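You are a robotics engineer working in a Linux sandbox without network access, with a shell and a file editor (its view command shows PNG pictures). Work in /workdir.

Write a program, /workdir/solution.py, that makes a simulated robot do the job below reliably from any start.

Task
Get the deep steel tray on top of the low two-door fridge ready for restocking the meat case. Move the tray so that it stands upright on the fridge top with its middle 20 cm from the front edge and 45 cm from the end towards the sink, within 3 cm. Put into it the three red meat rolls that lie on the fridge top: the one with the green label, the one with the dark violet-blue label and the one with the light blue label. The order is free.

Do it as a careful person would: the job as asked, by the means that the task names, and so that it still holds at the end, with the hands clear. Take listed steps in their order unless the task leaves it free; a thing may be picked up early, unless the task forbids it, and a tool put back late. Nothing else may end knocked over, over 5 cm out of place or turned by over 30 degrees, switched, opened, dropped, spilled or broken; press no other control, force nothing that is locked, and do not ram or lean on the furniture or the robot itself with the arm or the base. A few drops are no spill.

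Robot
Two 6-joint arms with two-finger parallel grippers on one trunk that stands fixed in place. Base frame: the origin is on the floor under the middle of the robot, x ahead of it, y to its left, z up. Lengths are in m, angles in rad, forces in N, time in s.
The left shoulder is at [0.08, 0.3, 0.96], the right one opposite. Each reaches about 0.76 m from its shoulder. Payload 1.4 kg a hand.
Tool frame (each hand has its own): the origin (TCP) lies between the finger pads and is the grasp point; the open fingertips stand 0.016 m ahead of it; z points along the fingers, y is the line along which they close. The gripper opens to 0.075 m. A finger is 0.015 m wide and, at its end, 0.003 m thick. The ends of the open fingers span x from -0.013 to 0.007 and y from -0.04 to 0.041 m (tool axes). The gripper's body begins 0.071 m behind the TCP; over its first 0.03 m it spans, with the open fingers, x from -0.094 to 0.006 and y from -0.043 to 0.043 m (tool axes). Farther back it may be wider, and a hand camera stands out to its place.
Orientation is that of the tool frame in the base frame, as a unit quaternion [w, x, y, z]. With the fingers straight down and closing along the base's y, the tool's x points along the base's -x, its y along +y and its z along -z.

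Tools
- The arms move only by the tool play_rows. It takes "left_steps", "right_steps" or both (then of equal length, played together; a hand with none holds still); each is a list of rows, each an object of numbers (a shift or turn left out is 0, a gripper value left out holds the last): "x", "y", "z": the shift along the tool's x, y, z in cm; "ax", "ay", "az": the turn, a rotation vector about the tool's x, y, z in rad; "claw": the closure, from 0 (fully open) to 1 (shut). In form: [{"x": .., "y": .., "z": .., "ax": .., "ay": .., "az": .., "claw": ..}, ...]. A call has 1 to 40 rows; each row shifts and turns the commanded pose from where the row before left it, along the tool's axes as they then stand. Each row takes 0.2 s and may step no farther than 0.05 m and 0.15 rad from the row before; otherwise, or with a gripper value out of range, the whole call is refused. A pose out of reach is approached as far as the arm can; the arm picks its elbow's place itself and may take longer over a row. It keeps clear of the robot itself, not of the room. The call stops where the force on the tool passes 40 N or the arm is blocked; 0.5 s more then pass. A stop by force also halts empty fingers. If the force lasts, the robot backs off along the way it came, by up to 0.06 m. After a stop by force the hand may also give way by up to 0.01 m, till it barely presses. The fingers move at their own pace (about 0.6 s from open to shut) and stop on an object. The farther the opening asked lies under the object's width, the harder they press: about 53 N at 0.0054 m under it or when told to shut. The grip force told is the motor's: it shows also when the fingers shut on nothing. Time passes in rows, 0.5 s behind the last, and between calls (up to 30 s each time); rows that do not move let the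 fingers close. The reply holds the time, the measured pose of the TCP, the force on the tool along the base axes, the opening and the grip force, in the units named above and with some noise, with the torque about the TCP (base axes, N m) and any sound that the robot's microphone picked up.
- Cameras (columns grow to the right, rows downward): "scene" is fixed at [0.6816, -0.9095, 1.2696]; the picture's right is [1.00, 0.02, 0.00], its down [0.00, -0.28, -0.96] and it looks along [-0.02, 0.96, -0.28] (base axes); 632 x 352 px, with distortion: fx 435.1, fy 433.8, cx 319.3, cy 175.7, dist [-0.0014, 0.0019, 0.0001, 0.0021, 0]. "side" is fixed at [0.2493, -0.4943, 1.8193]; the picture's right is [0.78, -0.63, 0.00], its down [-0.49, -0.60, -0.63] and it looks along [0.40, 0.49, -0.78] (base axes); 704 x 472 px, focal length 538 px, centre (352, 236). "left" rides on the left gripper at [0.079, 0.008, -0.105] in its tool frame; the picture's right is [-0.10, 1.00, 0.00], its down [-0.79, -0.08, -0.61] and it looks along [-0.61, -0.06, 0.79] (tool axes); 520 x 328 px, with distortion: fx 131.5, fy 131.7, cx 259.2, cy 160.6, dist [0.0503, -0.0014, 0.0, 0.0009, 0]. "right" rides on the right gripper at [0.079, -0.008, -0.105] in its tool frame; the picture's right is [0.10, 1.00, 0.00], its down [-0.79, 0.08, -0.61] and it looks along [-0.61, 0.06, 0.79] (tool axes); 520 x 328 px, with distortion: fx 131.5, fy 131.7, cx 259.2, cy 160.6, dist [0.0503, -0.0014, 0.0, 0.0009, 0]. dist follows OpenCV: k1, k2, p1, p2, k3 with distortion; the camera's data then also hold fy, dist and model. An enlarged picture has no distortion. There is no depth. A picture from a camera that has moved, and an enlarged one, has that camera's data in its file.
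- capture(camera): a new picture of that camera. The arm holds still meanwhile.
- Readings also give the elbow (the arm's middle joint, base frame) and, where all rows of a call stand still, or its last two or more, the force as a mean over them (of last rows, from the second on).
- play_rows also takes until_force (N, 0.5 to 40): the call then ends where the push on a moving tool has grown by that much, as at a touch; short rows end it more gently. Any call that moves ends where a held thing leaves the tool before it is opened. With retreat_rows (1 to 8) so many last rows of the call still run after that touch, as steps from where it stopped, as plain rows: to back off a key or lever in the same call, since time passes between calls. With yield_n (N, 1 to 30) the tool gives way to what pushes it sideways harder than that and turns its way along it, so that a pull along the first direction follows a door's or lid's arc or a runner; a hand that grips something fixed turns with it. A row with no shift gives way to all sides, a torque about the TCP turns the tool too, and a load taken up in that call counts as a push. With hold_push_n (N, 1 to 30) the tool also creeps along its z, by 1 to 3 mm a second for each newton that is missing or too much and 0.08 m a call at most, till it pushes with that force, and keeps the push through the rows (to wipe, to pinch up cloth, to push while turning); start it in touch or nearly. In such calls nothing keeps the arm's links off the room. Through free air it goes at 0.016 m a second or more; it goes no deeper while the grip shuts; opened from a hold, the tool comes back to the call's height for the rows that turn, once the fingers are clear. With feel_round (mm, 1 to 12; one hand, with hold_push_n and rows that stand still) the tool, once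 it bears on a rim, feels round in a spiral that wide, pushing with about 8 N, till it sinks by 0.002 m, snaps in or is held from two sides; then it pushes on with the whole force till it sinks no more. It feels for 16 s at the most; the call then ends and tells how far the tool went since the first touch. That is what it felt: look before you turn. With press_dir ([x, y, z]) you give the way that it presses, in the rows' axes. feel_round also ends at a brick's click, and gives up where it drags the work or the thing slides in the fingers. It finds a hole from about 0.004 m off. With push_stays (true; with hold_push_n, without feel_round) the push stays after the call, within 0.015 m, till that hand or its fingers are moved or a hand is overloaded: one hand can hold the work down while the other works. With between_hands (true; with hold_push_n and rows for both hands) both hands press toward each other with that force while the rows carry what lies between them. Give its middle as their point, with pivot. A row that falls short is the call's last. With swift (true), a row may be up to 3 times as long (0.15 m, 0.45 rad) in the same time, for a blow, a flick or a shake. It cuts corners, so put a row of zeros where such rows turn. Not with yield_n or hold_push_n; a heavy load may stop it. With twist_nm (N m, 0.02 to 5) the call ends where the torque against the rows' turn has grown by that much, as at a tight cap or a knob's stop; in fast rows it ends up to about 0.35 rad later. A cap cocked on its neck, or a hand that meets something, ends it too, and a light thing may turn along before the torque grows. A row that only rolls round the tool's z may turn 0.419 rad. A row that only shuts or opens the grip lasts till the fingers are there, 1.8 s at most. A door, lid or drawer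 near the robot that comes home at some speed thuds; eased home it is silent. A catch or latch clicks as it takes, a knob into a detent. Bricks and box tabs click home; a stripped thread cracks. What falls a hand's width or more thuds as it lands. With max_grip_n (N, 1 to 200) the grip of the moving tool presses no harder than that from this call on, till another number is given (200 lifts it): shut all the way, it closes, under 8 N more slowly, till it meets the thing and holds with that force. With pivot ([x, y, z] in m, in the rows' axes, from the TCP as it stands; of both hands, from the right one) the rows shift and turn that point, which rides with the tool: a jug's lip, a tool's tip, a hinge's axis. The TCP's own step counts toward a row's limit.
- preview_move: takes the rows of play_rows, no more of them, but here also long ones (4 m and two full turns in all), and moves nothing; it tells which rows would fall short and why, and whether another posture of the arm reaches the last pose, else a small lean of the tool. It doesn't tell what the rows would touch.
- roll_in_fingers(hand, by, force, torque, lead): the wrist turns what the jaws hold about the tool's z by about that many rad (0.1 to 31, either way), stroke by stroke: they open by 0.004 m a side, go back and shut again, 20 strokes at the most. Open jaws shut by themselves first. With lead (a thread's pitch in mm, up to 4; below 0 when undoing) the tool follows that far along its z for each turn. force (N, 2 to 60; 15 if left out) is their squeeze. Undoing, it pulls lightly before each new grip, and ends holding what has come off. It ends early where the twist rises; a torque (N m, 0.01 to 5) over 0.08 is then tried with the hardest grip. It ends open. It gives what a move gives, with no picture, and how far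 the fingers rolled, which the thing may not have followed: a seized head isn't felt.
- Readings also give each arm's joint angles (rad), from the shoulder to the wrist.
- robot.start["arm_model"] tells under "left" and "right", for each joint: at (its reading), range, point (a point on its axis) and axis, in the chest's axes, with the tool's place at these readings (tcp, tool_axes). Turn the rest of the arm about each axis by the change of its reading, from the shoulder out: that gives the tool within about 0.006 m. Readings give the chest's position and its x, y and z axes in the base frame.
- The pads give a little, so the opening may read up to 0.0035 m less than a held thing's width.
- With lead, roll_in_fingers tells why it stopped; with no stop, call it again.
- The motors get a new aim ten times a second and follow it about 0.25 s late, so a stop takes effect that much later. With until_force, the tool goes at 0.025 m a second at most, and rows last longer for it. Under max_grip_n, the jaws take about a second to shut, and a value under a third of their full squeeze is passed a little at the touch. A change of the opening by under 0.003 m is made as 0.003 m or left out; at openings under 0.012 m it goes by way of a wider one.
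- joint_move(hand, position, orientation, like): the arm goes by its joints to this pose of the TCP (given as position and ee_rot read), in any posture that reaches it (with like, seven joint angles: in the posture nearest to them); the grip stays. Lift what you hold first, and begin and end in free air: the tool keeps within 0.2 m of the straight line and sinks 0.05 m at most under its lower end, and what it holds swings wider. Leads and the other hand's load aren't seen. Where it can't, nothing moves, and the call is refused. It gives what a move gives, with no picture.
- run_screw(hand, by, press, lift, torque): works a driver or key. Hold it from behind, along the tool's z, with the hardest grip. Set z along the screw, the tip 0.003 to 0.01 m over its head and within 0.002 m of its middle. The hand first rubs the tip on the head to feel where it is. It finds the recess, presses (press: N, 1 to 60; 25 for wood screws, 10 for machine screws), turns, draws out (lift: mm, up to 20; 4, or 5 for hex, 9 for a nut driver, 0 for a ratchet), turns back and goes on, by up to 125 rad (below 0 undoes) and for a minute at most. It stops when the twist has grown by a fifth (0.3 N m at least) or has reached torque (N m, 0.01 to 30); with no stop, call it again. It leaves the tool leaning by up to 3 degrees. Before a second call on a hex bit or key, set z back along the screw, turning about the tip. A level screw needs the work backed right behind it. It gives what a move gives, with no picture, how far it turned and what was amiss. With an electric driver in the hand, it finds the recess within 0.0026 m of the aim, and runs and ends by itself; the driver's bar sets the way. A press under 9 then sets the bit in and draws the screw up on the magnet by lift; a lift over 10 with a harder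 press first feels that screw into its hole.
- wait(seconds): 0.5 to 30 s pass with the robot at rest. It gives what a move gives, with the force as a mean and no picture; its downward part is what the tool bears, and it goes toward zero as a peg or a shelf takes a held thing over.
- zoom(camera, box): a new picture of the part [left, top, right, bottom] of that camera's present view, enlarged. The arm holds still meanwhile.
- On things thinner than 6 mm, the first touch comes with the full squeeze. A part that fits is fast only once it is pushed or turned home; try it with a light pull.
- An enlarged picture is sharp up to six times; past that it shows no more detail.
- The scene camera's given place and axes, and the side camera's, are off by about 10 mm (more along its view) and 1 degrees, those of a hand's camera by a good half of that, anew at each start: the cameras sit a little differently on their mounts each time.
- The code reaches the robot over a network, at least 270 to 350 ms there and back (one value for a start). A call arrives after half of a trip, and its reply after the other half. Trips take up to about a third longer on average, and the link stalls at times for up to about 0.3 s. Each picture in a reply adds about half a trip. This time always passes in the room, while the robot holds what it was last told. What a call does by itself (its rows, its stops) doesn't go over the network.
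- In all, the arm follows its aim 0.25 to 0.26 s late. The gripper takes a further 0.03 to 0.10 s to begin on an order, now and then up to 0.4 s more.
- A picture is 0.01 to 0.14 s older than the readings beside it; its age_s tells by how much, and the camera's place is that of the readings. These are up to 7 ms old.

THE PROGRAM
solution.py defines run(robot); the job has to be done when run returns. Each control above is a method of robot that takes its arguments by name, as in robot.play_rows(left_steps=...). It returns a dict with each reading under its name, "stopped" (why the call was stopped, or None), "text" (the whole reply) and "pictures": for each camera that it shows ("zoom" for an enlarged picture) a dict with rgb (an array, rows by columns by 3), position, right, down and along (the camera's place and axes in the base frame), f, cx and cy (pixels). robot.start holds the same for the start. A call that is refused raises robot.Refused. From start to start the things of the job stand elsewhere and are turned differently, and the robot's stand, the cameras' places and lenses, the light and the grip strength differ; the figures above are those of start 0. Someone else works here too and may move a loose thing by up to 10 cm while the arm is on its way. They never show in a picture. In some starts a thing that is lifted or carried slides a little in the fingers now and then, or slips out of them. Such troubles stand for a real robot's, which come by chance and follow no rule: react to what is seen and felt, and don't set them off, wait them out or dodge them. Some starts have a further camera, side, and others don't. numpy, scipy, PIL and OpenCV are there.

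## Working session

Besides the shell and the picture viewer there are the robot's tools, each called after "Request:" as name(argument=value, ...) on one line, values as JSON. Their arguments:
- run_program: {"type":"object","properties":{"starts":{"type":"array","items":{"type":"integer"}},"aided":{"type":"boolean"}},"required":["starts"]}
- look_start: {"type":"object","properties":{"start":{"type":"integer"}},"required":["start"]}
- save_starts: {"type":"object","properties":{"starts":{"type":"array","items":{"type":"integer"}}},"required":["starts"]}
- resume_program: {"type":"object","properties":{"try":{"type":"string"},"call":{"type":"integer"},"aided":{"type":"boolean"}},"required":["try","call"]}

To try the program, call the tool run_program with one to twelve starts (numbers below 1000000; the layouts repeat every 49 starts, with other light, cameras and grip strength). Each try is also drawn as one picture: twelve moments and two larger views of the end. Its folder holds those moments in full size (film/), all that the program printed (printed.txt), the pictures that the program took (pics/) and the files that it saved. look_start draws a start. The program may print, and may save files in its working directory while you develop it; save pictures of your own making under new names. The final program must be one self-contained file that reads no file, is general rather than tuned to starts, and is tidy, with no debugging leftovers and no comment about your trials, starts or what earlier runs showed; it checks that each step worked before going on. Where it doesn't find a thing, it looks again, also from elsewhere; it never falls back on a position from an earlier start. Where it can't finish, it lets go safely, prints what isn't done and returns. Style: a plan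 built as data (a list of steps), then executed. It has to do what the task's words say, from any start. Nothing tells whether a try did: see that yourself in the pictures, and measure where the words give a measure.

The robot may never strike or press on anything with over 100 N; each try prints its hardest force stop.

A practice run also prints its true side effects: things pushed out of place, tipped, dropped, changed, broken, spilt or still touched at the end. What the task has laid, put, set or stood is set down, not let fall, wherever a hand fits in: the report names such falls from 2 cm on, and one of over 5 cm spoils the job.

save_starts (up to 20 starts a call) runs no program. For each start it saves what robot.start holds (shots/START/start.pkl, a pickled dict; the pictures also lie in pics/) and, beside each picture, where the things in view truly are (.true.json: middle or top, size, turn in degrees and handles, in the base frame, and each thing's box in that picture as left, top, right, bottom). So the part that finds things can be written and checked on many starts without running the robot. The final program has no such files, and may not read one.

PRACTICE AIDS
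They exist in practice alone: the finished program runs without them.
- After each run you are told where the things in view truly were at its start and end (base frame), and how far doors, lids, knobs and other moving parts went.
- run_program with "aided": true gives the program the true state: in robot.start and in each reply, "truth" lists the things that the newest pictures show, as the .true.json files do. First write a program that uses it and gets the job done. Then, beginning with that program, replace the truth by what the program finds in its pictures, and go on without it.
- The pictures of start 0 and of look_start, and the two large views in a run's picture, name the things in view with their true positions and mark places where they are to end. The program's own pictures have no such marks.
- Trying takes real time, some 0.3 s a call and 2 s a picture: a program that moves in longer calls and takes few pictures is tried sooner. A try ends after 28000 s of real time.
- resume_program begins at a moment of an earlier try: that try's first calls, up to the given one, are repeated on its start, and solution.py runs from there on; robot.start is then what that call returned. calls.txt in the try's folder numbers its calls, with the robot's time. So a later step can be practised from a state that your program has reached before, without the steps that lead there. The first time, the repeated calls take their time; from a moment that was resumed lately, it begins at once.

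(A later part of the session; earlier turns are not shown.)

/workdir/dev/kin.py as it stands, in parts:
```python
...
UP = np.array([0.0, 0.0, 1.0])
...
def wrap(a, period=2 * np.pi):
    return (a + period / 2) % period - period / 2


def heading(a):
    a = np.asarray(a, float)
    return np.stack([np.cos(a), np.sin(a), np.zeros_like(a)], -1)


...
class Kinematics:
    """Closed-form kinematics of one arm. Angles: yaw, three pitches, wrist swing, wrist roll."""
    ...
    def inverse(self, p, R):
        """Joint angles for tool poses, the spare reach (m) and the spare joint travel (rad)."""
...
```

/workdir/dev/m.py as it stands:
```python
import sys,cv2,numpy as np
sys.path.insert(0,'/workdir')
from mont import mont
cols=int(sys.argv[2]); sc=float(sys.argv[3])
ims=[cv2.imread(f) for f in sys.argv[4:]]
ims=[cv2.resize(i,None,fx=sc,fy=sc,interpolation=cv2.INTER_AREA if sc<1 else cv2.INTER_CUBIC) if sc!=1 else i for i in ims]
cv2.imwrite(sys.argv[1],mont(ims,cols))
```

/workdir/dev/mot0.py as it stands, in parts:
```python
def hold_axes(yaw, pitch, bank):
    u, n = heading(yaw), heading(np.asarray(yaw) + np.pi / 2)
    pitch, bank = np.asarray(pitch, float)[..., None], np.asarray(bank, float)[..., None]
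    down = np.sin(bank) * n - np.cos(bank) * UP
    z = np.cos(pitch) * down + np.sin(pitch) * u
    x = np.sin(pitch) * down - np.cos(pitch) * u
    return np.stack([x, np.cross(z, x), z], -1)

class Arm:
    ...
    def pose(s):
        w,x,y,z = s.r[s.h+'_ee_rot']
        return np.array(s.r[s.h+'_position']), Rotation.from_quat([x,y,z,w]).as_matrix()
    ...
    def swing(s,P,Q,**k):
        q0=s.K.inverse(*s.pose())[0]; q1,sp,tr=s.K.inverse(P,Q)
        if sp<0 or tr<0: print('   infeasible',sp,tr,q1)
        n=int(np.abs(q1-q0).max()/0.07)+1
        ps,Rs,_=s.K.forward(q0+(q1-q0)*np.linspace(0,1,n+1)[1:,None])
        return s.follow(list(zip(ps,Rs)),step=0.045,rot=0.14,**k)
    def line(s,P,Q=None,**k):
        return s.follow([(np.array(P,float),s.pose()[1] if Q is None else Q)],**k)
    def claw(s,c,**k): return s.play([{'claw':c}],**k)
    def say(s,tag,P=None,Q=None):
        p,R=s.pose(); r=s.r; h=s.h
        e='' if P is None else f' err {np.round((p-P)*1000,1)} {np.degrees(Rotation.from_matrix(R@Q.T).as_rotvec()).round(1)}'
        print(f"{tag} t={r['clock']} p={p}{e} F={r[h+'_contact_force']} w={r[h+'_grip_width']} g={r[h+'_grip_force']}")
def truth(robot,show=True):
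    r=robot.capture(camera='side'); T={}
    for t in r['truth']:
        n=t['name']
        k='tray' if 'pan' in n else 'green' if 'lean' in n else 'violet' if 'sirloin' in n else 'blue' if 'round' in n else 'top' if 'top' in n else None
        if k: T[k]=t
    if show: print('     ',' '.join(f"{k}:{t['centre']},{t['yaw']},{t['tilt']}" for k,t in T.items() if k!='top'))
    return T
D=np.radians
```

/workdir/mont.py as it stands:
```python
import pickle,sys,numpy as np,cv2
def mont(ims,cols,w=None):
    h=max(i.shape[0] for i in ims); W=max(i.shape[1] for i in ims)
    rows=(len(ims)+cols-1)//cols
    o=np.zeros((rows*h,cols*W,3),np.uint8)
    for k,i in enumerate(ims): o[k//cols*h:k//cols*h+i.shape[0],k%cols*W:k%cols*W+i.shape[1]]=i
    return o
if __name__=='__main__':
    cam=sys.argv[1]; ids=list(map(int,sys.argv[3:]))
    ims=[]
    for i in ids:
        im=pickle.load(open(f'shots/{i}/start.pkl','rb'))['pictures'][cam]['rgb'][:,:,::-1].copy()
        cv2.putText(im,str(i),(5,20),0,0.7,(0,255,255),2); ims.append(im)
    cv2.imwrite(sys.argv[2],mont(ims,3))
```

Request:
run_program(starts=[0], aided=true)

```text
start 0: the program ran to its end; ended at 14 s after 9 calls; force stops 0; side effects: none; picture: runs/006_start0/film.png
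truly, at the start (base frame, m): steel pan middle [0.627, 0.284, 0.92], turned -90.0 degrees; bench fridge top top [0.698, 0.13, 0.87], turned -90.0 degrees; one-pound lean beef roll middle [0.56, -0.253, 0.901], turned -55.0 degrees; one-pound ground sirloin roll middle [0.404, -0.126, 0.901], turned 99.0 degrees; one-pound ground round roll middle [0.753, -0.152, 0.901], turned -13.0 degrees; left bench fridge door middle [0.37, 0.353, 0.546], turned to 0.0 degrees (shut 0.0, open 105.0); right bench fridge door middle [0.37, -0.093, 0.546], turned to 0.0 degrees (shut 0.0, open 105.0)
truly, at the end (base frame, m): steel pan middle [0.627, 0.284, 0.92], turned -90.0 degrees; bench fridge top top [0.698, 0.13, 0.87], turned -90.0 degrees; one-pound lean beef roll middle [0.56, -0.253, 0.901], turned -55.0 degrees; one-pound ground sirloin roll middle [0.404, -0.126, 0.901], turned 99.0 degrees; one-pound ground round roll middle [0.753, -0.152, 0.901], turned -13.0 degrees; left bench fridge door middle [0.37, 0.353, 0.546], turned to 0.0 degrees (shut 0.0, open 105.0)
truly, parts that move: left bench fridge door turns from 0 (shut) to 105 (open) degrees: 0 at the start, 0 to 0 on the way, 0 at the end; right bench fridge door turns from 0 (shut) to 105 (open) degrees: 0 at the start, 0 to 0 on the way, 0 at the end
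   infeasible 0.034364094812173285 -0.040050554174059894 [0.19527715 0.59158584 0.73405002 1.81595679 0.         0.19527715]
   ! right hand out of reach, approached as far as the arm can: row 8 (row 8: joint 4 at its end (1 is at the shoulder); short by 0.015 m and 0.0 rad)
   ! right hand out of reach, approached as far as the arm can: row 2 (row 2: joint 4 at its end (1 is at the shoulder); short by 0.023 m and 0.017 rad)
h t=5.4 p=[ 0.4016 -0.2349  1.0058] err [-18.4 -14.9   5.8] [ 0.1 -0.5  0.3] F=[-4.6, -1.1, -2.2] w=0.0751 g=0.0
h t=12.9 p=[ 0.42   -0.2193  0.9997] err [ 0.   0.7 -0.3] [-0.  -0.2 -0.2] F=[0.3, -1.2, -0.8] w=0.0751 g=0.1
```

```bash
cd /workdir; d=$(ls -d runs/* | tail -1); ls $d; python3 dev/m.py /tmp/m.png 2 1 $d/g00.png $d/g01.png $d/g10.png $d/g11.png
```

```text
calls.txt
film
film.png
g00.png
g01.png
g10.png
g11.png
pics
printed.txt
solution.py
```

View /tmp/m.png

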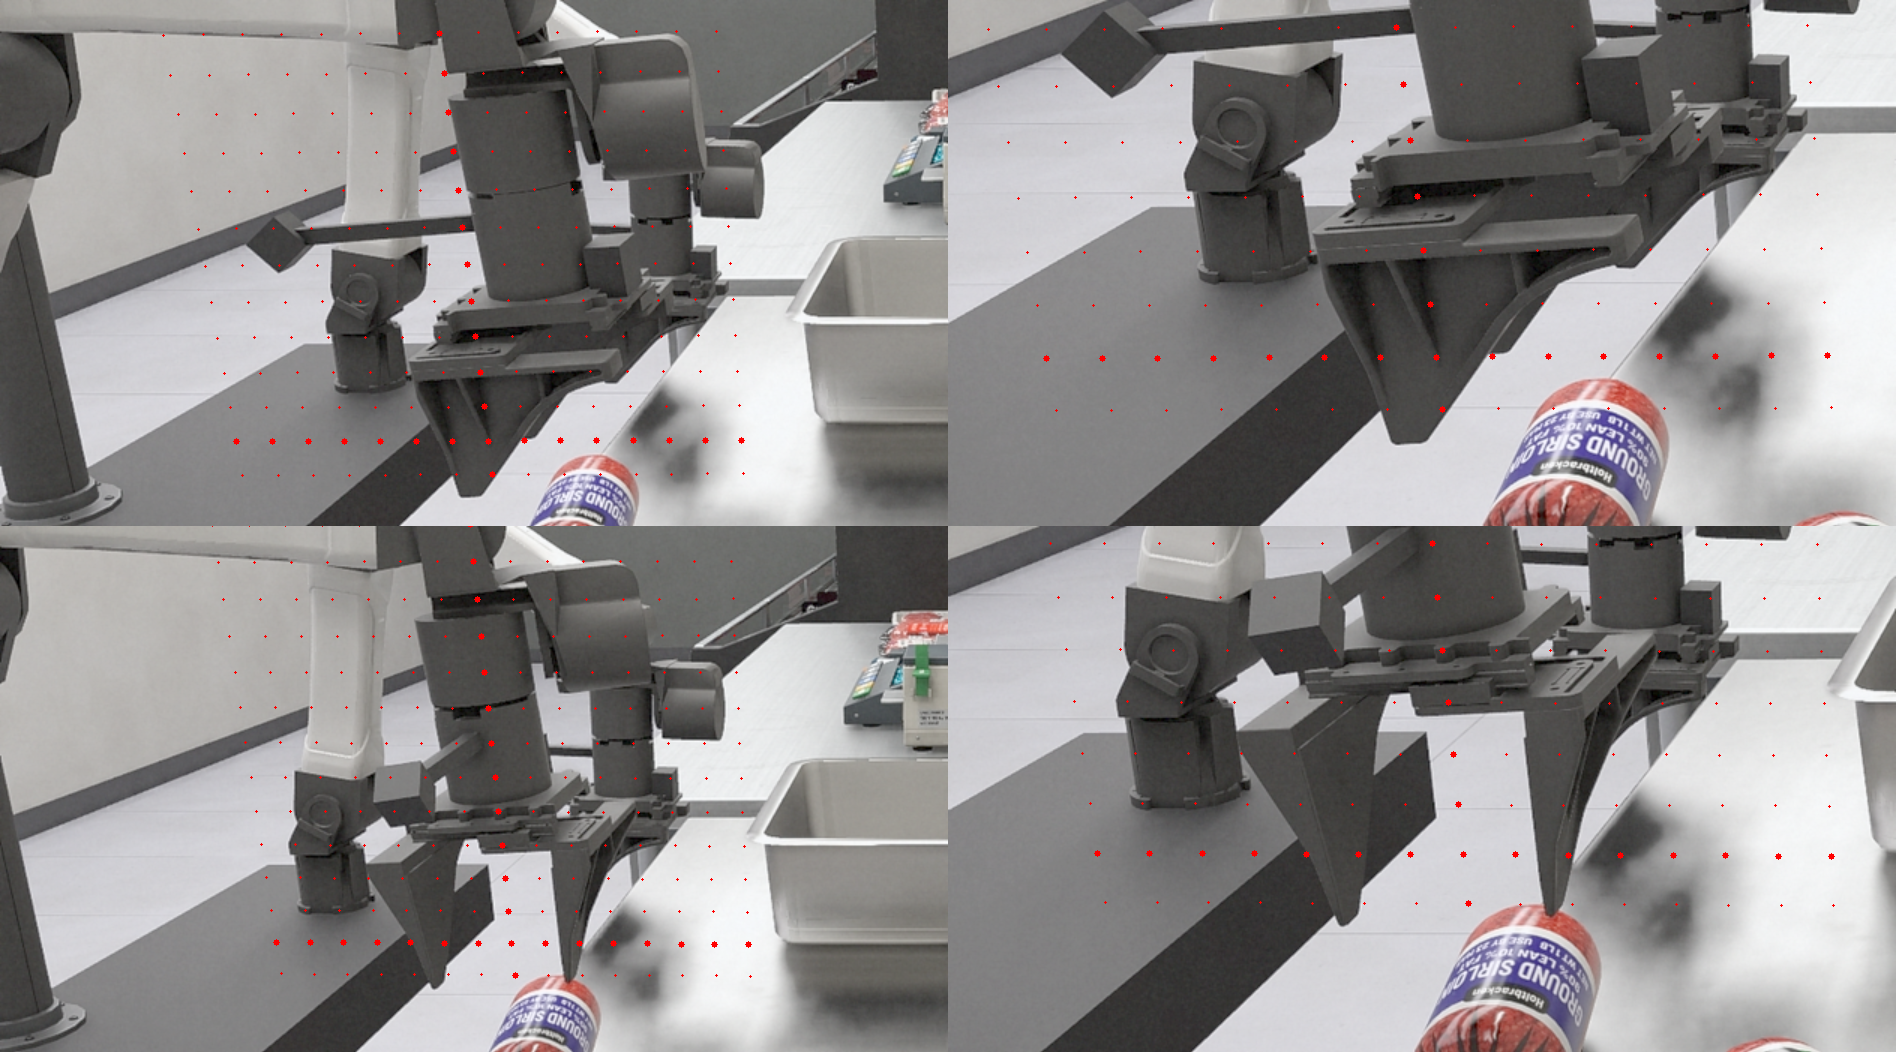

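```bash
cd /workdir; cat > dev/lay.py <<'E'
import pickle,json,glob,numpy as np
def layout(i):
    T={}
    for f in glob.glob(f'/workdir/shots/{i}/pics/*.true.json'):
        for t in json.load(open(f))['things']:
            n=t['name']
            k='tray' if 'pan' in n else 'green' if 'lean' in n else 'violet' if 'sirloin' in n else 'blue' if 'round' in n else 'top' if 'top' in n else 'ldoor' if 'left b' in n else 'rdoor' if 'right b' in n else None
            if k: T[k]=t
    if 'top' not in T:
        d=T.get('ldoor'); 
        if d: c=[d['pivot'][0]+0.35,d['pivot'][1]-0.447,0.87]
        else: d=T['rdoor']; c=[d['pivot'][0]+0.35,d['pivot'][1]+0.447,0.87]
        T['top']=dict(top=c)
    return T
def start(i): return pickle.load(open(f'/workdir/shots/{i}/start.pkl','rb'))
E
cat > /tmp/t.py <<'E'
import sys; sys.path.insert(0,'/workdir/dev')
from kin import *
from lay import *
exec(open('/workdir/dev/mot0.py').read())
s=start(0);K=Kinematics(s['arm_model']['right'],np.array(s['chest position']))
def hand(h):
    S=[]
    for sg in (-1,1):
        S+=[(0.003,sg*(h+.001),0.014,.002),(-0.011,sg*(h+.001),0.014,.002),(0.005,sg*(h+.006),-0.015,.006),(0.008,sg*(h+.012),-0.045,.011),(0.008,sg*(h+.016),-0.063,.012),(-0.085,sg*(h+.016),-0.063,.01)]
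    S+=[(0.088,0,-0.117,0.018)]
    return np.array(S)
H=hand(0.0375)
g=np.array(np.meshgrid([0,np.pi],D(np.arange(-20,66,5.)),D(np.arange(-65,66,5.)),np.arange(-0.05,0.051,0.01),[0,0.004,0.008,0.012,0.016,0.02,0.024],indexing='ij')).reshape(5,-1)
out=[]
for i in range(49):
    T=layout(i)
    for k in ('green','violet','blue'):
        c=np.array(T[k]['centre']);yaw=D(T[k]['yaw'])
        r=np.linalg.norm((c-K.base)[:2]); 
        if r<0.62: continue
        rel=np.degrees(wrap(yaw-np.arctan2(*(c-K.base)[1::-1]),np.pi))
        Y=yaw+g[0];R=hold_axes(Y,g[1],g[2]);down=hold_axes(Y,0*g[1],g[2])[...,2]
        p=c+heading(Y)*g[3][:,None]-down*g[4][:,None]
        q,sp,tr=K.inverse(p,R)
        z=p[:,2:3]+R[:,2,:]@H[:,:3].T-H[:,3]-0.87
        tipdepth=0.016*np.cos(g[1])-g[4]
        ok=(sp>0.002)&(tr>0.05)&(z[:,:-1].min(1)>0.002)&(z[:,-1]>0.008)
        cost=(np.abs(g[3])/0.02)**2+(g[4]/0.008)**2+(g[1]/0.7)**2+(g[2]/0.5)**2
        cost[~ok]=1e9;j=cost.argmin()
        out.append((r,f"{i:2d} {k:6s} r={r:.3f} rel={rel:4.0f} "+(f"cost {cost[j]:.1f} pitch {np.degrees(g[1,j]):.0f} bank {np.degrees(g[2,j]):.0f} off {g[3,j]:.2f} back {g[4,j]:.3f} tipdepth {tipdepth[j]:.3f} n={ok.sum()}" if ok.any() else 'NONE')))
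for o in sorted(out): print(o[1])
E
python3 /tmp/t.py
```

```text
19 blue   r=0.635 rel= -88 cost 2.2 pitch 10 bank -30 off 0.00 back 0.008 tipdepth 0.008 n=5103
25 blue   r=0.647 rel=  19 cost 1.3 pitch 45 bank -5 off 0.00 back 0.000 tipdepth 0.011 n=4079
31 blue   r=0.650 rel= -10 cost 1.3 pitch 45 bank 0 off 0.00 back 0.000 tipdepth 0.011 n=4137
23 blue   r=0.659 rel= -64 cost 2.2 pitch -15 bank -30 off 0.00 back 0.008 tipdepth 0.007 n=3497
30 blue   r=0.660 rel= -16 cost 1.5 pitch 45 bank 15 off 0.00 back 0.000 tipdepth 0.011 n=3402
46 blue   r=0.663 rel=   6 cost 1.5 pitch 45 bank -5 off -0.01 back 0.000 tipdepth 0.011 n=3380
 2 blue   r=0.666 rel= -13 cost 1.6 pitch 50 bank 0 off 0.00 back 0.000 tipdepth 0.010 n=3123
17 blue   r=0.668 rel= -50 cost 2.0 pitch 50 bank 20 off 0.00 back 0.000 tipdepth 0.010 n=2420
20 blue   r=0.675 rel=  79 cost 4.2 pitch 0 bank 40 off 0.00 back 0.012 tipdepth 0.004 n=2527
 1 blue   r=0.676 rel=  58 cost 2.6 pitch 50 bank -25 off -0.01 back 0.000 tipdepth 0.010 n=2466
13 blue   r=0.684 rel= -53 cost 2.6 pitch 50 bank 25 off -0.01 back 0.000 tipdepth 0.010 n=1915
 7 blue   r=0.695 rel=  49 cost 2.6 pitch 55 bank -25 off 0.00 back 0.000 tipdepth 0.009 n=1526
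36 blue   r=0.697 rel= -69 cost 4.8 pitch 55 bank 40 off 0.00 back 0.008 tipdepth 0.001 n=1610
38 blue   r=0.704 rel=  14 cost 2.3 pitch 55 bank -10 off -0.01 back 0.000 tipdepth 0.009 n=1298
43 blue   r=0.705 rel= -59 cost 4.3 pitch 50 bank 35 off -0.01 back 0.008 tipdepth 0.002 n=1412
 3 blue   r=0.706 rel=  40 cost 2.9 pitch 55 bank -25 off -0.01 back 0.000 tipdepth 0.009 n=1244
 0 blue   r=0.709 rel= -25 cost 2.6 pitch 55 bank 20 off -0.01 back 0.000 tipdepth 0.009 n=1129
 6 blue   r=0.711 rel=  64 cost 4.8 pitch 55 bank -40 off 0.00 back 0.008 tipdepth 0.001 n=1171
15 blue   r=0.713 rel= -86 cost 9.3 pitch 0 bank 50 off 0.00 back 0.020 tipdepth -0.004 n=665
18 blue   r=0.717 rel=  26 cost 2.9 pitch 55 bank -25 off -0.01 back 0.000 tipdepth 0.009 n=925
48 blue   r=0.717 rel=  43 cost 3.5 pitch 55 bank -30 off -0.01 back 0.004 tipdepth 0.005 n=962
 9 blue   r=0.719 rel=  -7 cost 3.4 pitch 55 bank 20 off -0.02 back 0.000 tipdepth 0.009 n=790
21 blue   r=0.725 rel=  48 cost 4.6 pitch 55 bank -35 off -0.01 back 0.008 tipdepth 0.001 n=756
47 blue   r=0.727 rel=  68 cost 8.3 pitch 45 bank -50 off 0.00 back 0.016 tipdepth -0.005 n=567
12 blue   r=0.728 rel=  10 cost 4.2 pitch 55 bank -30 off -0.02 back 0.004 tipdepth 0.005 n=563
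22 blue   r=0.728 rel= -24 cost 3.6 pitch 55 bank 25 off -0.02 back 0.000 tipdepth 0.009 n=648
40 blue   r=0.730 rel=  36 cost 4.2 pitch 55 bank -30 off -0.02 back 0.004 tipdepth 0.005 n=681
34 blue   r=0.732 rel=  49 cost 4.8 pitch 55 bank -40 off 0.00 back 0.008 tipdepth 0.001 n=613
16 blue   r=0.741 rel= -89 cost 12.7 pitch 0 bank -55 off 0.00 back 0.024 tipdepth -0.008 n=119
37 blue   r=0.743 rel=  21 cost 5.5 pitch 55 bank -30 off -0.03 back 0.004 tipdepth 0.005 n=370
10 blue   r=0.744 rel= -43 cost 5.8 pitch 55 bank 40 off -0.02 back 0.008 tipdepth 0.001 n=422
 4 blue   r=0.748 rel= -15 cost 7.0 pitch 60 bank 35 off -0.02 back 0.012 tipdepth -0.004 n=241
32 blue   r=0.752 rel=  17 cost 7.0 pitch 60 bank -35 off -0.02 back 0.012 tipdepth -0.004 n=226
42 blue   r=0.757 rel= -67 cost 11.4 pitch 45 bank 55 off -0.01 back 0.020 tipdepth -0.009 n=67
39 blue   r=0.761 rel=   3 cost 11.8 pitch 60 bank -30 off -0.05 back 0.012 tipdepth -0.004 n=30
35 blue   r=0.762 rel= -83 NONE
24 blue   r=0.762 rel= -71 cost 17.2 pitch 30 bank 55 off -0.04 back 0.024 tipdepth -0.010 n=10
 8 blue   r=0.764 rel=  56 cost 10.9 pitch 50 bank -50 off -0.03 back 0.016 tipdepth -0.006 n=114
28 blue   r=0.765 rel=  19 cost 8.7 pitch 60 bank -40 off -0.03 back 0.012 tipdepth -0.004 n=122
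44 blue   r=0.769 rel=   2 cost 18.1 pitch 65 bank -45 off -0.04 back 0.024 tipdepth -0.017 n=8
27 blue   r=0.769 rel=  42 cost 9.2 pitch 60 bank -45 off -0.03 back 0.012 tipdepth -0.004 n=141
26 blue   r=0.778 rel=  58 cost 15.2 pitch 45 bank -55 off -0.04 back 0.020 tipdepth -0.009 n=17
11 blue   r=0.778 rel= -70 NONE
 5 blue   r=0.780 rel=   3 cost 19.8 pitch 65 bank -40 off -0.05 back 0.024 tipdepth -0.017 n=3
14 blue   r=0.781 rel=   1 NONE
```

```bash
cd /workdir; cat > dev/e3.py <<'E'
def run(robot):
    np.set_printoptions(precision=4,suppress=True)
    R=Arm(robot,'right');K=R.K
    T=truth(robot)
    R.line([*R.pose()[0][:2],1.02]);R.claw(1,max_grip_n=20)
    for it in range(4):
        c=np.array(T['blue']['centre']); yaw=D(T['blue']['yaw'])
        az=np.arctan2(*(c-K.base)[1::-1]); out=heading(az); u=heading(yaw); 
        if u@out<0: u=-u
        r=np.linalg.norm((c-K.base)[:2])
        tip=c-u*0.04*(u@out)+[0,0,0.031]
        n=np.cross(UP,u); n=n*np.sign(n@out); tip=tip+n*0.005*abs(n@out)
        for th in range(55,86,3):
            az=np.arctan2(*(tip-K.base)[1::-1])
            Q=hold_axes(az-np.pi/2,0,D(th)); P=tip-Q[:,2]*0.016+[0,0,0.003]
            for _ in range(3):
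                q,sp,tr=K.inverse(P,Q); Q=hold_axes(q[0]-np.pi/2,0,D(th)); P=tip-Q[:,2]*0.016+[0,0,0.003]
            if K.inverse(P+[0,0,0.03],Q)[1]>0.002: break
        print('stroke',it,'r',round(r,3),'rel',round(np.degrees(np.arccos(u@out))),'theta',th,K.inverse(P,Q))
        H=P+[0,0,0.03]
        if it==0: R.swing(H+[0,0,0.03]-out*0.03,Q)
        R.swing(H,Q);R.line(H,Q);R.say('hover',H,Q)
        if it==0: robot.capture(camera='right')
        R.line(P-[0,0,0.025],Q,step=0.012);R.say('press',P,Q);truth(robot)
        if it==0: robot.capture(camera='right')
        d=0.045+0.03*(u@out)**2
        R.line(R.pose()[0]-out*d,step=0.01);R.say('drag',P-out*d,Q);truth(robot)
        R.line(R.pose()[0]+[0,0,0.07]);R.say('up');T=truth(robot)
E
sed -i 's/for k,t in T.items() if k!=.top.))/for k,t in T.items() if k in SHOW))/; $ a SHOW=("blue",)' dev/mot0.py
cat dev/kin.py dev/mot0.py dev/e3.py > solution.py
```

```text
(no output)
```

Request:
run_program(starts=[35,14,11], aided=true)

```text
start 35: the program ran to its end; ended at 52 s after 38 calls; force stops 0; side effects: none; picture: runs/007_start35/film.png
truly, at the start (base frame, m): steel pan middle [0.683, 0.256, 0.92], turned -90.0 degrees; bench fridge top top [0.748, 0.08, 0.87], turned -90.0 degrees; one-pound lean beef roll middle [0.615, -0.306, 0.901], turned 40.0 degrees; one-pound ground sirloin roll middle [0.485, -0.107, 0.901], turned -133.0 degrees; one-pound ground round roll middle [0.822, -0.301, 0.901], turned -83.0 degrees; left bench fridge door middle [0.42, 0.303, 0.546], turned to 0.0 degrees (shut 0.0, open 105.0); right bench fridge door middle [0.42, -0.143, 0.546], turned to 0.0 degrees (shut 0.0, open 105.0)
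truly, at the end (base frame, m): steel pan middle [0.683, 0.256, 0.92], turned -90.0 degrees; bench fridge top top [0.748, 0.08, 0.87], turned -90.0 degrees; one-pound lean beef roll middle [0.611, -0.304, 0.901], turned 43.0 degrees; one-pound ground sirloin roll middle [0.485, -0.107, 0.901], turned -133.0 degrees; one-pound ground round roll middle [0.766, -0.308, 0.901], turned -83.0 degrees; left bench fridge door middle [0.42, 0.303, 0.546], turned to 0.0 degrees (shut 0.0, open 105.0)
truly, parts that move: left bench fridge door turns from 0 (shut) to 105 (open) degrees: 0 at the start, 0 to 0 on the way, 0 at the end; right bench fridge door turns from 0 (shut) to 105 (open) degrees: 0 at the start, 0 to 0 on the way, 0 at the end
 0.8131 -0.295   0.9299] err [  1.8  -0.3 -10.6] [ 0.1 -1.8 -0.4] F=[-6.5, 0.0, 1.0] w=0.0 g=8.2
      blue:[0.822, -0.301, 0.901],-83.0,0
drag t=20.2 p=[ 0.7681 -0.298   0.9132] err [  2.2  -3.3 -27.3] [ 0.3 -0.2 -0.9] F=[0.8, -0.1, -0.1] w=0.0 g=8.4
      blue:[0.808, -0.303, 0.901],-83.0,26
up t=22.1 p=[ 0.7657 -0.2978  0.97  ] F=[-1.5, -0.2, -1.6] w=0.0 g=8.1
      blue:[0.808, -0.303, 0.901],-83.0,26
stroke 1 r 0.748 rel 83 theta 67 (array([-0.0543,  1.1819,  0.4874,  0.3029, -0.0016,  1.5715]), np.float64(0.01524253129398534), np.float64(0.48813615798077015))
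hover t=25.8 p=[ 0.7994 -0.2952  0.9725] err [1.8 1.4 1.2] [0.1 0.  0.4] F=[-17.4, 1.0, -0.6] w=0.0 g=8.3
press t=27.6 p=[ 0.7995 -0.2962  0.9308] err [  1.9   0.4 -10.5] [-0.1 -1.7  0.2] F=[-1.6, -0.1, 3.4] w=0.0 g=8.1
      blue:[0.808, -0.303, 0.901],-83.0,26
drag t=29.9 p=[ 0.7576 -0.2988  0.9241] err [  5.5  -2.4 -17.2] [-0.1 -2.2 -0.3] F=[11.4, -0.9, -0.7] w=0.0 g=8.4
      blue:[0.795, -0.304, 0.901],-83.0,49
up t=31.8 p=[ 0.7539 -0.2979  0.9673] F=[-2.1, -0.2, -3.4] w=0.0 g=8.4
      blue:[0.794, -0.304, 0.901],-83.0,51
stroke 2 r 0.734 rel 83 theta 61 (array([-0.0567,  1.1497,  0.4547,  0.4725, -0.0014,  1.5716]), np.float64(0.013274140638935505), np.float64(0.48806273384899157))
hover t=36.1 p=[ 0.7839 -0.2987  0.9744] err [-0.4 -1.2  1.6] [-0.1 -0.2 -0. ] F=[-11.0, 0.7, 0.0] w=0.0 g=8.7
press t=37.9 p=[ 0.7874 -0.2971  0.9329] err [ 3.1  0.4 -9.9] [-0.2 -1.6  0.2] F=[4.7, -1.0, 2.4] w=0.0 g=8.4
      blue:[0.794, -0.304, 0.901],-83.0,51
drag t=40.2 p=[ 0.7466 -0.2978  0.9261] err [  7.7  -0.5 -16.7] [-0.2 -2.4 -0.4] F=[8.7, -0.3, 0.7] w=0.0 g=8.3
      blue:[0.776, -0.307, 0.901],-83.0,84
up t=42.0 p=[ 0.7424 -0.2973  0.9672] F=[-4.1, 0.7, -3.6] w=0.0 g=7.9
      blue:[0.781, -0.306, 0.901],-83.0,76
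stroke 3 r 0.721 rel 83 theta 58 (array([-0.0603,  1.0957,  0.5139,  0.5197, -0.0013,  1.5716]), np.float64(0.0169343929896017), np.float64(0.48802101206030724))
hover t=45.7 p=[ 0.7712 -0.2991  0.9759] err [-0.5  0.3  2.4] [-0.  -0.2  0.1] F=[8.2, -0.3, 1.2] w=0.0 g=8.2
press t=47.6 p=[ 0.7755 -0.3002  0.933 ] err [  3.8  -0.8 -10.5] [-0.1 -2.   0.2] F=[-14.5, 0.6, 1.8] w=0.0 g=8.9
      blue:[0.78, -0.306, 0.901],-83.0,77
drag t=49.9 p=[ 0.7358 -0.3005  0.9285] err [  9.6  -1.5 -15. ] [-0.1 -2.7 -0.2] F=[9.1, -0.4, 0.7] w=0.0 g=8.3
      blue:[0.764, -0.308, 0.901],-83.0,108
up t=51.7 p=[ 0.7328 -0.3006  0.9692] F=[3.6, -1.0, -0.2] w=0.0 g=8.3
      blue:[0.766, -0.308, 0.901],-83.0,103

start 14: the program ran to its end; ended at 58 s after 38 calls; force stops 0; side effects: none; picture: runs/007_start14/film.png
truly, at the start (base frame, m): steel pan middle [0.533, 0.306, 0.92], turned -90.0 degrees; bench fridge top top [0.698, 0.13, 0.87], turned -90.0 degrees; one-pound lean beef roll middle [0.634, -0.179, 0.901], turned 67.0 degrees; one-pound ground sirloin roll middle [0.455, -0.096, 0.901], turned 139.0 degrees; one-pound ground round roll middle [0.835, -0.201, 0.901], turned -172.0 degrees; log card middle [0.55, 0.76, 0.88], turned -86.0 degrees; left bench fridge door middle [0.37, 0.353, 0.546], turned to 0.0 degrees (shut 0.0, open 105.0); right bench fridge door middle [0.37, -0.093, 0.546], turned to 0.0 degrees (shut 0.0, open 105.0)
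truly, at the end (base frame, m): steel pan middle [0.533, 0.306, 0.92], turned -90.0 degrees; bench fridge top top [0.698, 0.13, 0.87], turned -90.0 degrees; one-pound lean beef roll middle [0.615, -0.175, 0.901], turned 49.0 degrees; one-pound ground sirloin roll middle [0.455, -0.096, 0.901], turned 139.0 degrees; one-pound ground round roll middle [0.807, -0.204, 0.901], turned -177.0 degrees; log card middle [0.55, 0.76, 0.88], turned -86.0 degrees; left bench fridge door middle [0.37, 0.353, 0.546], turned to 0.0 degrees (shut 0.0, open 105.0)
truly, parts that move: left bench fridge door turns from 0 (shut) to 105 (open) degrees: 0 at the start, 0 to 0 on the way, 0 at the end; right bench fridge door turns from 0 (shut) to 105 (open) degrees: 0 at the start, 0 to 0 on the way, 0 at the end
.0
press t=18.3 p=[ 0.7924 -0.2054  0.9442] err [11.   2.2  1.4] [ 1.1 -5.1  0.2] F=[10.1, 1.8, 1.4] w=0.0 g=0.0
      blue:[0.842, -0.2, 0.901],-171.0,0
drag t=21.6 p=[ 0.7118 -0.2128  0.9224] err [  4.8   4.3 -20.4] [ 0.9 -0.2 -0.2] F=[7.6, 0.7, -0.5] w=0.0 g=0.1
      blue:[0.827, -0.202, 0.901],-174.0,0
up t=23.5 p=[ 0.7078 -0.2131  0.9807] F=[-0.7, 0.4, -2.8] w=0.0 g=0.0
      blue:[0.827, -0.202, 0.901],-174.0,0
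stroke 1 r 0.773 rel 1 theta 58 (array([ 0.0692,  1.1635,  0.383 ,  0.5828, -0.0012,  1.5716]), np.float64(0.009430189447536819), np.float64(0.4879068761037242))
hover t=28.4 p=[ 0.7724 -0.2078  0.9712] err [-1.3 -0.8 -2.3] [-0.3  0.7  0.1] F=[-9.9, -0.9, 0.0] w=0.0 g=0.0
press t=30.1 p=[ 0.7821 -0.2064  0.9444] err [8.4 0.6 0.9] [ 0.4 -4.4  0.3] F=[7.7, -0.3, 3.6] w=0.0 g=0.0
      blue:[0.833, -0.201, 0.901],-173.0,0
drag t=33.0 p=[ 0.7034 -0.2142  0.9176] err [  4.1   2.3 -25.9] [ 0.3  0.  -0.2] F=[11.4, 1.1, -0.2] w=0.0 g=0.1
      blue:[0.823, -0.202, 0.901],-174.0,0
up t=34.8 p=[ 0.7007 -0.2144  0.9784] F=[-1.0, 0.7, -3.1] w=0.0 g=0.0
      blue:[0.823, -0.202, 0.901],-174.0,0
stroke 2 r 0.769 rel 1 theta 58 (array([ 0.0696,  1.1266,  0.4552,  0.5475, -0.0013,  1.5716]), np.float64(0.013307925606309556), np.float64(0.4878855395309134))
hover t=39.3 p=[ 0.77   -0.2075  0.974 ] err [ 0.3 -0.5  0.5] [-0.1  0.2  0.1] F=[-13.2, -1.6, -2.3] w=0.0 g=0.0
press t=41.3 p=[ 0.7805 -0.2072  0.9445] err [10.8 -0.2  1. ] [ 0.6 -5.2 -0. ] F=[14.3, 0.9, 3.1] w=0.0 g=0.1
      blue:[0.832, -0.201, 0.901],-174.0,0
drag t=44.1 p=[ 0.6973 -0.2156  0.9166] err [  2.    1.  -26.9] [ 0.2  0.5 -0.2] F=[9.4, -0.2, 0.1] w=0.0 g=0.1
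      blue:[0.813, -0.203, 0.901],-176.0,0
up t=46.0 p=[ 0.6951 -0.2133  0.9782] F=[-1.4, 0.3, -2.2] w=0.0 g=0.0
      blue:[0.813, -0.203, 0.901],-176.0,0
stroke 3 r 0.759 rel 3 theta 55 (array([ 0.0713,  1.1049,  0.4529,  0.6239, -0.0011,  1.5716]), np.float64(0.01317378681426462), np.float64(0.48787975642031967))
hover t=50.8 p=[ 0.7597 -0.2075  0.9769] err [-0.4 -1.1  2.7] [-0.2  0.1  0.1] F=[3.5, 0.2, 1.2] w=0.0 g=0.0
press t=52.5 p=[ 0.771  -0.206   0.9446] err [10.9  0.4  0.4] [ 0.4 -4.2  0.1] F=[6.2, 0.2, 5.7] w=0.0 g=0.1
      blue:[0.821, -0.202, 0.901],-176.0,0
drag t=55.4 p=[ 0.6884 -0.2137  0.9145] err [  2.6   2.3 -29.7] [ 0.2  0.6 -0.3] F=[8.6, 0.2, 0.3] w=0.0 g=0.0
      blue:[0.807, -0.204, 0.901],-177.0,0
up t=57.3 p=[ 0.6857 -0.2152  0.9759] F=[-1.0, 0.3, -1.9] w=0.0 g=0.0
      blue:[0.807, -0.204, 0.901],-177.0,0

start 11: the program ran to its end; ended at 54 s after 38 calls; force stops 0; side effects: none; picture: runs/007_start11/film.png
truly, at the start (base frame, m): steel pan middle [0.693, 0.189, 0.92], turned -90.0 degrees; bench fridge top top [0.698, 0.08, 0.87], turned -90.0 degrees; one-pound lean beef roll middle [0.574, -0.293, 0.901], turned 56.0 degrees; one-pound ground sirloin roll middle [0.525, -0.065, 0.901], turned -180.0 degrees; one-pound ground round roll middle [0.83, -0.186, 0.901], turned -62.0 degrees; left bench fridge door middle [0.37, 0.303, 0.546], turned to 0.0 degrees (shut 0.0, open 105.0); right bench fridge door middle [0.37, -0.143, 0.546], turned to 0.0 degrees (shut 0.0, open 105.0)
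truly, at the end (base frame, m): steel pan middle [0.693, 0.189, 0.92], turned -90.0 degrees; bench fridge top top [0.698, 0.08, 0.87], turned -90.0 degrees; one-pound lean beef roll middle [0.574, -0.293, 0.901], turned 56.0 degrees; one-pound ground sirloin roll middle [0.525, -0.065, 0.901], turned -180.0 degrees; one-pound ground round roll middle [0.769, -0.216, 0.901], turned -64.0 degrees; left bench fridge door middle [0.37, 0.303, 0.546], turned to 0.0 degrees (shut 0.0, open 105.0)
truly, parts that move: left bench fridge door turns from 0 (shut) to 105 (open) degrees: 0 at the start, 0 to 0 on the way, 0 at the end; right bench fridge door turns from 0 (shut) to 105 (open) degrees: 0 at the start, 0 to 0 on the way, 0 at the end
 w=0.0 g=0.1
press t=18.9 p=[ 0.8134 -0.1727  0.9359] err [ 1.   0.9 -3. ] [ 0.5 -1.8 -0.2] F=[3.4, -0.2, 1.9] w=0.0 g=0.1
      blue:[0.83, -0.186, 0.901],-62.0,0
drag t=21.6 p=[ 0.769  -0.1839  0.9227] err [  4.4  -3.2 -16.2] [ 0.4 -1.7 -1.2] F=[8.9, -0.4, -2.7] w=0.0 g=0.1
      blue:[0.818, -0.192, 0.901],-63.0,26
up t=23.5 p=[ 0.7676 -0.184   0.9765] F=[1.4, -0.4, -2.8] w=0.0 g=0.0
      blue:[0.818, -0.192, 0.901],-63.0,26
stroke 1 r 0.766 rel 71 theta 70 (array([ 0.1025,  1.2693,  0.3635,  0.2871, -0.0017,  1.5714]), np.float64(0.00849662234639803), np.float64(0.48816343208672675))
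hover t=27.8 p=[ 0.8008 -0.1801  0.9729] err [-0.6 -0.3  2.4] [-0.1 -0.4  0. ] F=[-14.3, -0.7, -0.1] w=0.0 g=0.0
press t=29.6 p=[ 0.8045 -0.1772  0.9366] err [ 3.1  2.6 -3.9] [ 0.2 -2.2  0.3] F=[2.0, 0.1, 2.9] w=0.0 g=0.1
      blue:[0.819, -0.192, 0.901],-63.0,24
drag t=31.9 p=[ 0.7596 -0.1895  0.9247] err [  5.9  -2.9 -15.8] [ 0.4 -2.  -0.9] F=[4.3, 0.2, 0.2] w=0.0 g=0.0
      blue:[0.807, -0.198, 0.901],-64.0,51
up t=33.8 p=[ 0.7571 -0.1871  0.9654] F=[7.4, 0.7, -2.0] w=0.0 g=0.0
      blue:[0.807, -0.198, 0.901],-64.0,51
stroke 2 r 0.754 rel 72 theta 67 (array([ 0.0955,  1.1988,  0.4541,  0.3193, -0.0016,  1.5715]), np.float64(0.013243955633778004), np.float64(0.4880834390453457))
hover t=37.9 p=[ 0.7916 -0.1834  0.9729] err [0.5 2.7 1.6] [ 0.1 -0.1  0.4] F=[6.3, 1.3, 1.2] w=0.0 g=0.0
press t=39.7 p=[ 0.7938 -0.184   0.937 ] err [ 2.7  2.1 -4.3] [ 0.3 -2.6  0.5] F=[2.8, 1.6, 2.3] w=0.0 g=0.0
      blue:[0.808, -0.197, 0.901],-64.0,49
drag t=42.0 p=[ 0.7531 -0.1974  0.9353] err [ 9.5 -4.9 -6. ] [ 0.1 -3.8 -1.1] F=[7.6, 0.7, 0.1] w=0.0 g=0.0
      blue:[0.787, -0.208, 0.902],-64.0,91
up t=43.9 p=[ 0.7484 -0.1974  0.9642] F=[5.9, 0.5, -1.6] w=0.0 g=0.0
      blue:[0.782, -0.21, 0.901],-64.0,103
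stroke 3 r 0.727 rel 71 theta 58 (array([ 0.0829,  1.1149,  0.477 ,  0.5374, -0.0013,  1.5716]), np.float64(0.01460327614621415), np.float64(0.4879724528526701))
hover t=47.9 p=[ 0.7664 -0.1956  0.9769] err [-0.6  1.8  3.4] [ 0.1 -0.2  0.4] F=[4.0, 0.7, 3.6] w=0.0 g=0.1
press t=49.7 p=[ 0.7728 -0.1938  0.9389] err [ 5.8  3.6 -4.6] [ 0.8 -3.3  0.6] F=[3.6, 0.6, 3.8] w=0.0 g=0.1
      blue:[0.785, -0.209, 0.901],-64.0,96
drag t=52.0 p=[ 0.7308 -0.2055  0.9362] err [11.5 -2.2 -7.3] [ 0.6 -3.8 -0.9] F=[8.0, 0.3, 1.4] w=0.0 g=0.1
      blue:[0.766, -0.218, 0.901],-64.0,134
up t=53.9 p=[ 0.7249 -0.2057  0.9645] F=[0.0, -0.2, -3.0] w=0.0 g=0.0
      blue:[0.769, -0.216, 0.901],-64.0,129
```

```bash
cd /workdir; cat >> dev/mot0.py <<'E'
import builtins
def print(*a):
    with open('log.txt','a') as f: builtins.print(*a,file=f)
E
cat > dev/e3.py <<'E'
MODE='force'
def run(robot):
    np.set_printoptions(precision=4,suppress=True)
    R=Arm(robot,'right');K=R.K
    T=truth(robot)
    R.line([*R.pose()[0][:2],1.02]);R.claw(1,max_grip_n=20)
    for it in range(3):
        c=np.array(T['blue']['centre']); yaw=D(T['blue']['yaw'])
        az=np.arctan2(*(c-K.base)[1::-1]); out=heading(az); u=heading(yaw); 
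        if u@out<0: u=-u
        r=np.linalg.norm((c-K.base)[:2])
        n=np.cross(UP,u); n=n*np.sign(n@out)
        best=None
        for a in np.arange(-0.05,0.041,0.005):
          for b in (0,0.004,0.008,0.012):
            if b>0.013*abs(n@out)+1e-4: continue
            tip=c+u*a+n*b+[0,0,np.sqrt(0.031**2-b*b)]
            az=np.arctan2(*(tip-K.base)[1::-1])
            for th in range(50,80,3):
                sg=1 if (np.array(T['green']['centre'])-c)@heading(az+np.pi/2)<0 else -1
                Q=hold_axes(az-sg*np.pi/2,0,D(th)*sg); P=tip-Q[:,2]*0.016+[0,0,0.003]
                for _ in range(2):
                    q,sp,tr=K.inverse(P,Q); Q=hold_axes(q[0]-sg*np.pi/2,0,D(th)*sg); P=tip-Q[:,2]*0.016+[0,0,0.003]
                if K.inverse(P+[0,0,0.02],Q)[1]>0.002:
                    cost=abs((tip-c)@np.cross(UP,out))*0.5-a*(u@out)-2*b+th*0.0003
                    if best is None or cost<best[0]: best=(cost,a,b,th,P,Q)
        _,a,b,th,P,Q=best
        print('stroke',it,'r',round(r,3),'rel',round(np.degrees(np.arccos(u@out))),'theta',th,'a,b',round(a,3),b)
        H=P+[0,0,0.02]
        if it==0: R.swing(H+[0,0,0.06]-out*0.03,Q)
        R.swing(H,Q);R.line(H,Q);R.say('hover',H,Q)
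        d=0.055+0.04*(u@out)**2
        if MODE=='pos':
            R.line(P-[0,0,0.045]-out*0.012,Q,step=0.012);R.say('press',P,Q);truth(robot)
            R.line(R.pose()[0]-out*d,step=0.01)
        else:
            R.line(P-[0,0,0.01],Q,step=0.012);R.say('touch',P,Q);truth(robot)
            R.line(R.pose()[0]-out*d,step=0.005,hold_push_n=8,press_dir=list(map(float,R.pose()[1].T@-UP)))
        R.say('drag',P-out*d,Q);truth(robot)
        R.line(R.pose()[0]+[0,0,0.1]);R.say('up');T=truth(robot)
E
cat dev/kin.py dev/mot0.py dev/e3.py > solution.py
```

```text
(no output)
```

Request:
run_program(starts=[14,35], aided=true)

```text
start 14: the program ran to its end; ended at 54 s after 28 calls; force stops 0; side effects: none; picture: runs/008_start14/film.png
truly, at the start (base frame, m): steel pan middle [0.533, 0.306, 0.92], turned -90.0 degrees; bench fridge top top [0.698, 0.13, 0.87], turned -90.0 degrees; one-pound lean beef roll middle [0.634, -0.179, 0.901], turned 67.0 degrees; one-pound ground sirloin roll middle [0.455, -0.096, 0.901], turned 139.0 degrees; one-pound ground round roll middle [0.835, -0.201, 0.901], turned -172.0 degrees; log card middle [0.55, 0.76, 0.88], turned -86.0 degrees; left bench fridge door middle [0.37, 0.353, 0.546], turned to 0.0 degrees (shut 0.0, open 105.0); right bench fridge door middle [0.37, -0.093, 0.546], turned to 0.0 degrees (shut 0.0, open 105.0)
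truly, at the end (base frame, m): steel pan middle [0.533, 0.306, 0.92], turned -90.0 degrees; bench fridge top top [0.698, 0.13, 0.87], turned -90.0 degrees; one-pound lean beef roll middle [0.562, -0.173, 0.901], turned 69.0 degrees; one-pound ground sirloin roll middle [0.455, -0.096, 0.901], turned 139.0 degrees; one-pound ground round roll middle [0.806, -0.205, 0.901], turned -172.0 degrees; log card middle [0.55, 0.76, 0.88], turned -86.0 degrees; left bench fridge door middle [0.37, 0.353, 0.546], turned to 0.0 degrees (shut 0.0, open 105.0)
truly, parts that move: left bench fridge door turns from 0 (shut) to 105 (open) degrees: 0 at the start, 0 to 0 on the way, 0 at the end; right bench fridge door turns from 0 (shut) to 105 (open) degrees: 0 at the start, 0 to 0 on the way, 0 at the end

start 35: the program ran to its end; ended at 46 s after 28 calls; force stops 0; side effects: none; picture: runs/008_start35/film.png
truly, at the start (base frame, m): steel pan middle [0.683, 0.256, 0.92], turned -90.0 degrees; bench fridge top top [0.748, 0.08, 0.87], turned -90.0 degrees; one-pound lean beef roll middle [0.615, -0.306, 0.901], turned 40.0 degrees; one-pound ground sirloin roll middle [0.485, -0.107, 0.901], turned -133.0 degrees; one-pound ground round roll middle [0.822, -0.301, 0.901], turned -83.0 degrees; left bench fridge door middle [0.42, 0.303, 0.546], turned to 0.0 degrees (shut 0.0, open 105.0); right bench fridge door middle [0.42, -0.143, 0.546], turned to 0.0 degrees (shut 0.0, open 105.0)
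truly, at the end (base frame, m): steel pan middle [0.683, 0.256, 0.92], turned -90.0 degrees; bench fridge top top [0.748, 0.08, 0.87], turned -90.0 degrees; one-pound lean beef roll middle [0.603, -0.304, 0.901], turned 42.0 degrees; one-pound ground sirloin roll middle [0.485, -0.107, 0.901], turned -133.0 degrees; one-pound ground round roll middle [0.767, -0.308, 0.901], turned -83.0 degrees; left bench fridge door middle [0.42, 0.303, 0.546], turned to 0.0 degrees (shut 0.0, open 105.0)
truly, parts that move: left bench fridge door turns from 0 (shut) to 105 (open) degrees: 0 at the start, 0 to 0 on the way, 0 at the end; right bench fridge door turns from 0 (shut) to 105 (open) degrees: 0 at the start, 0 to 0 on the way, 0 at the end
```

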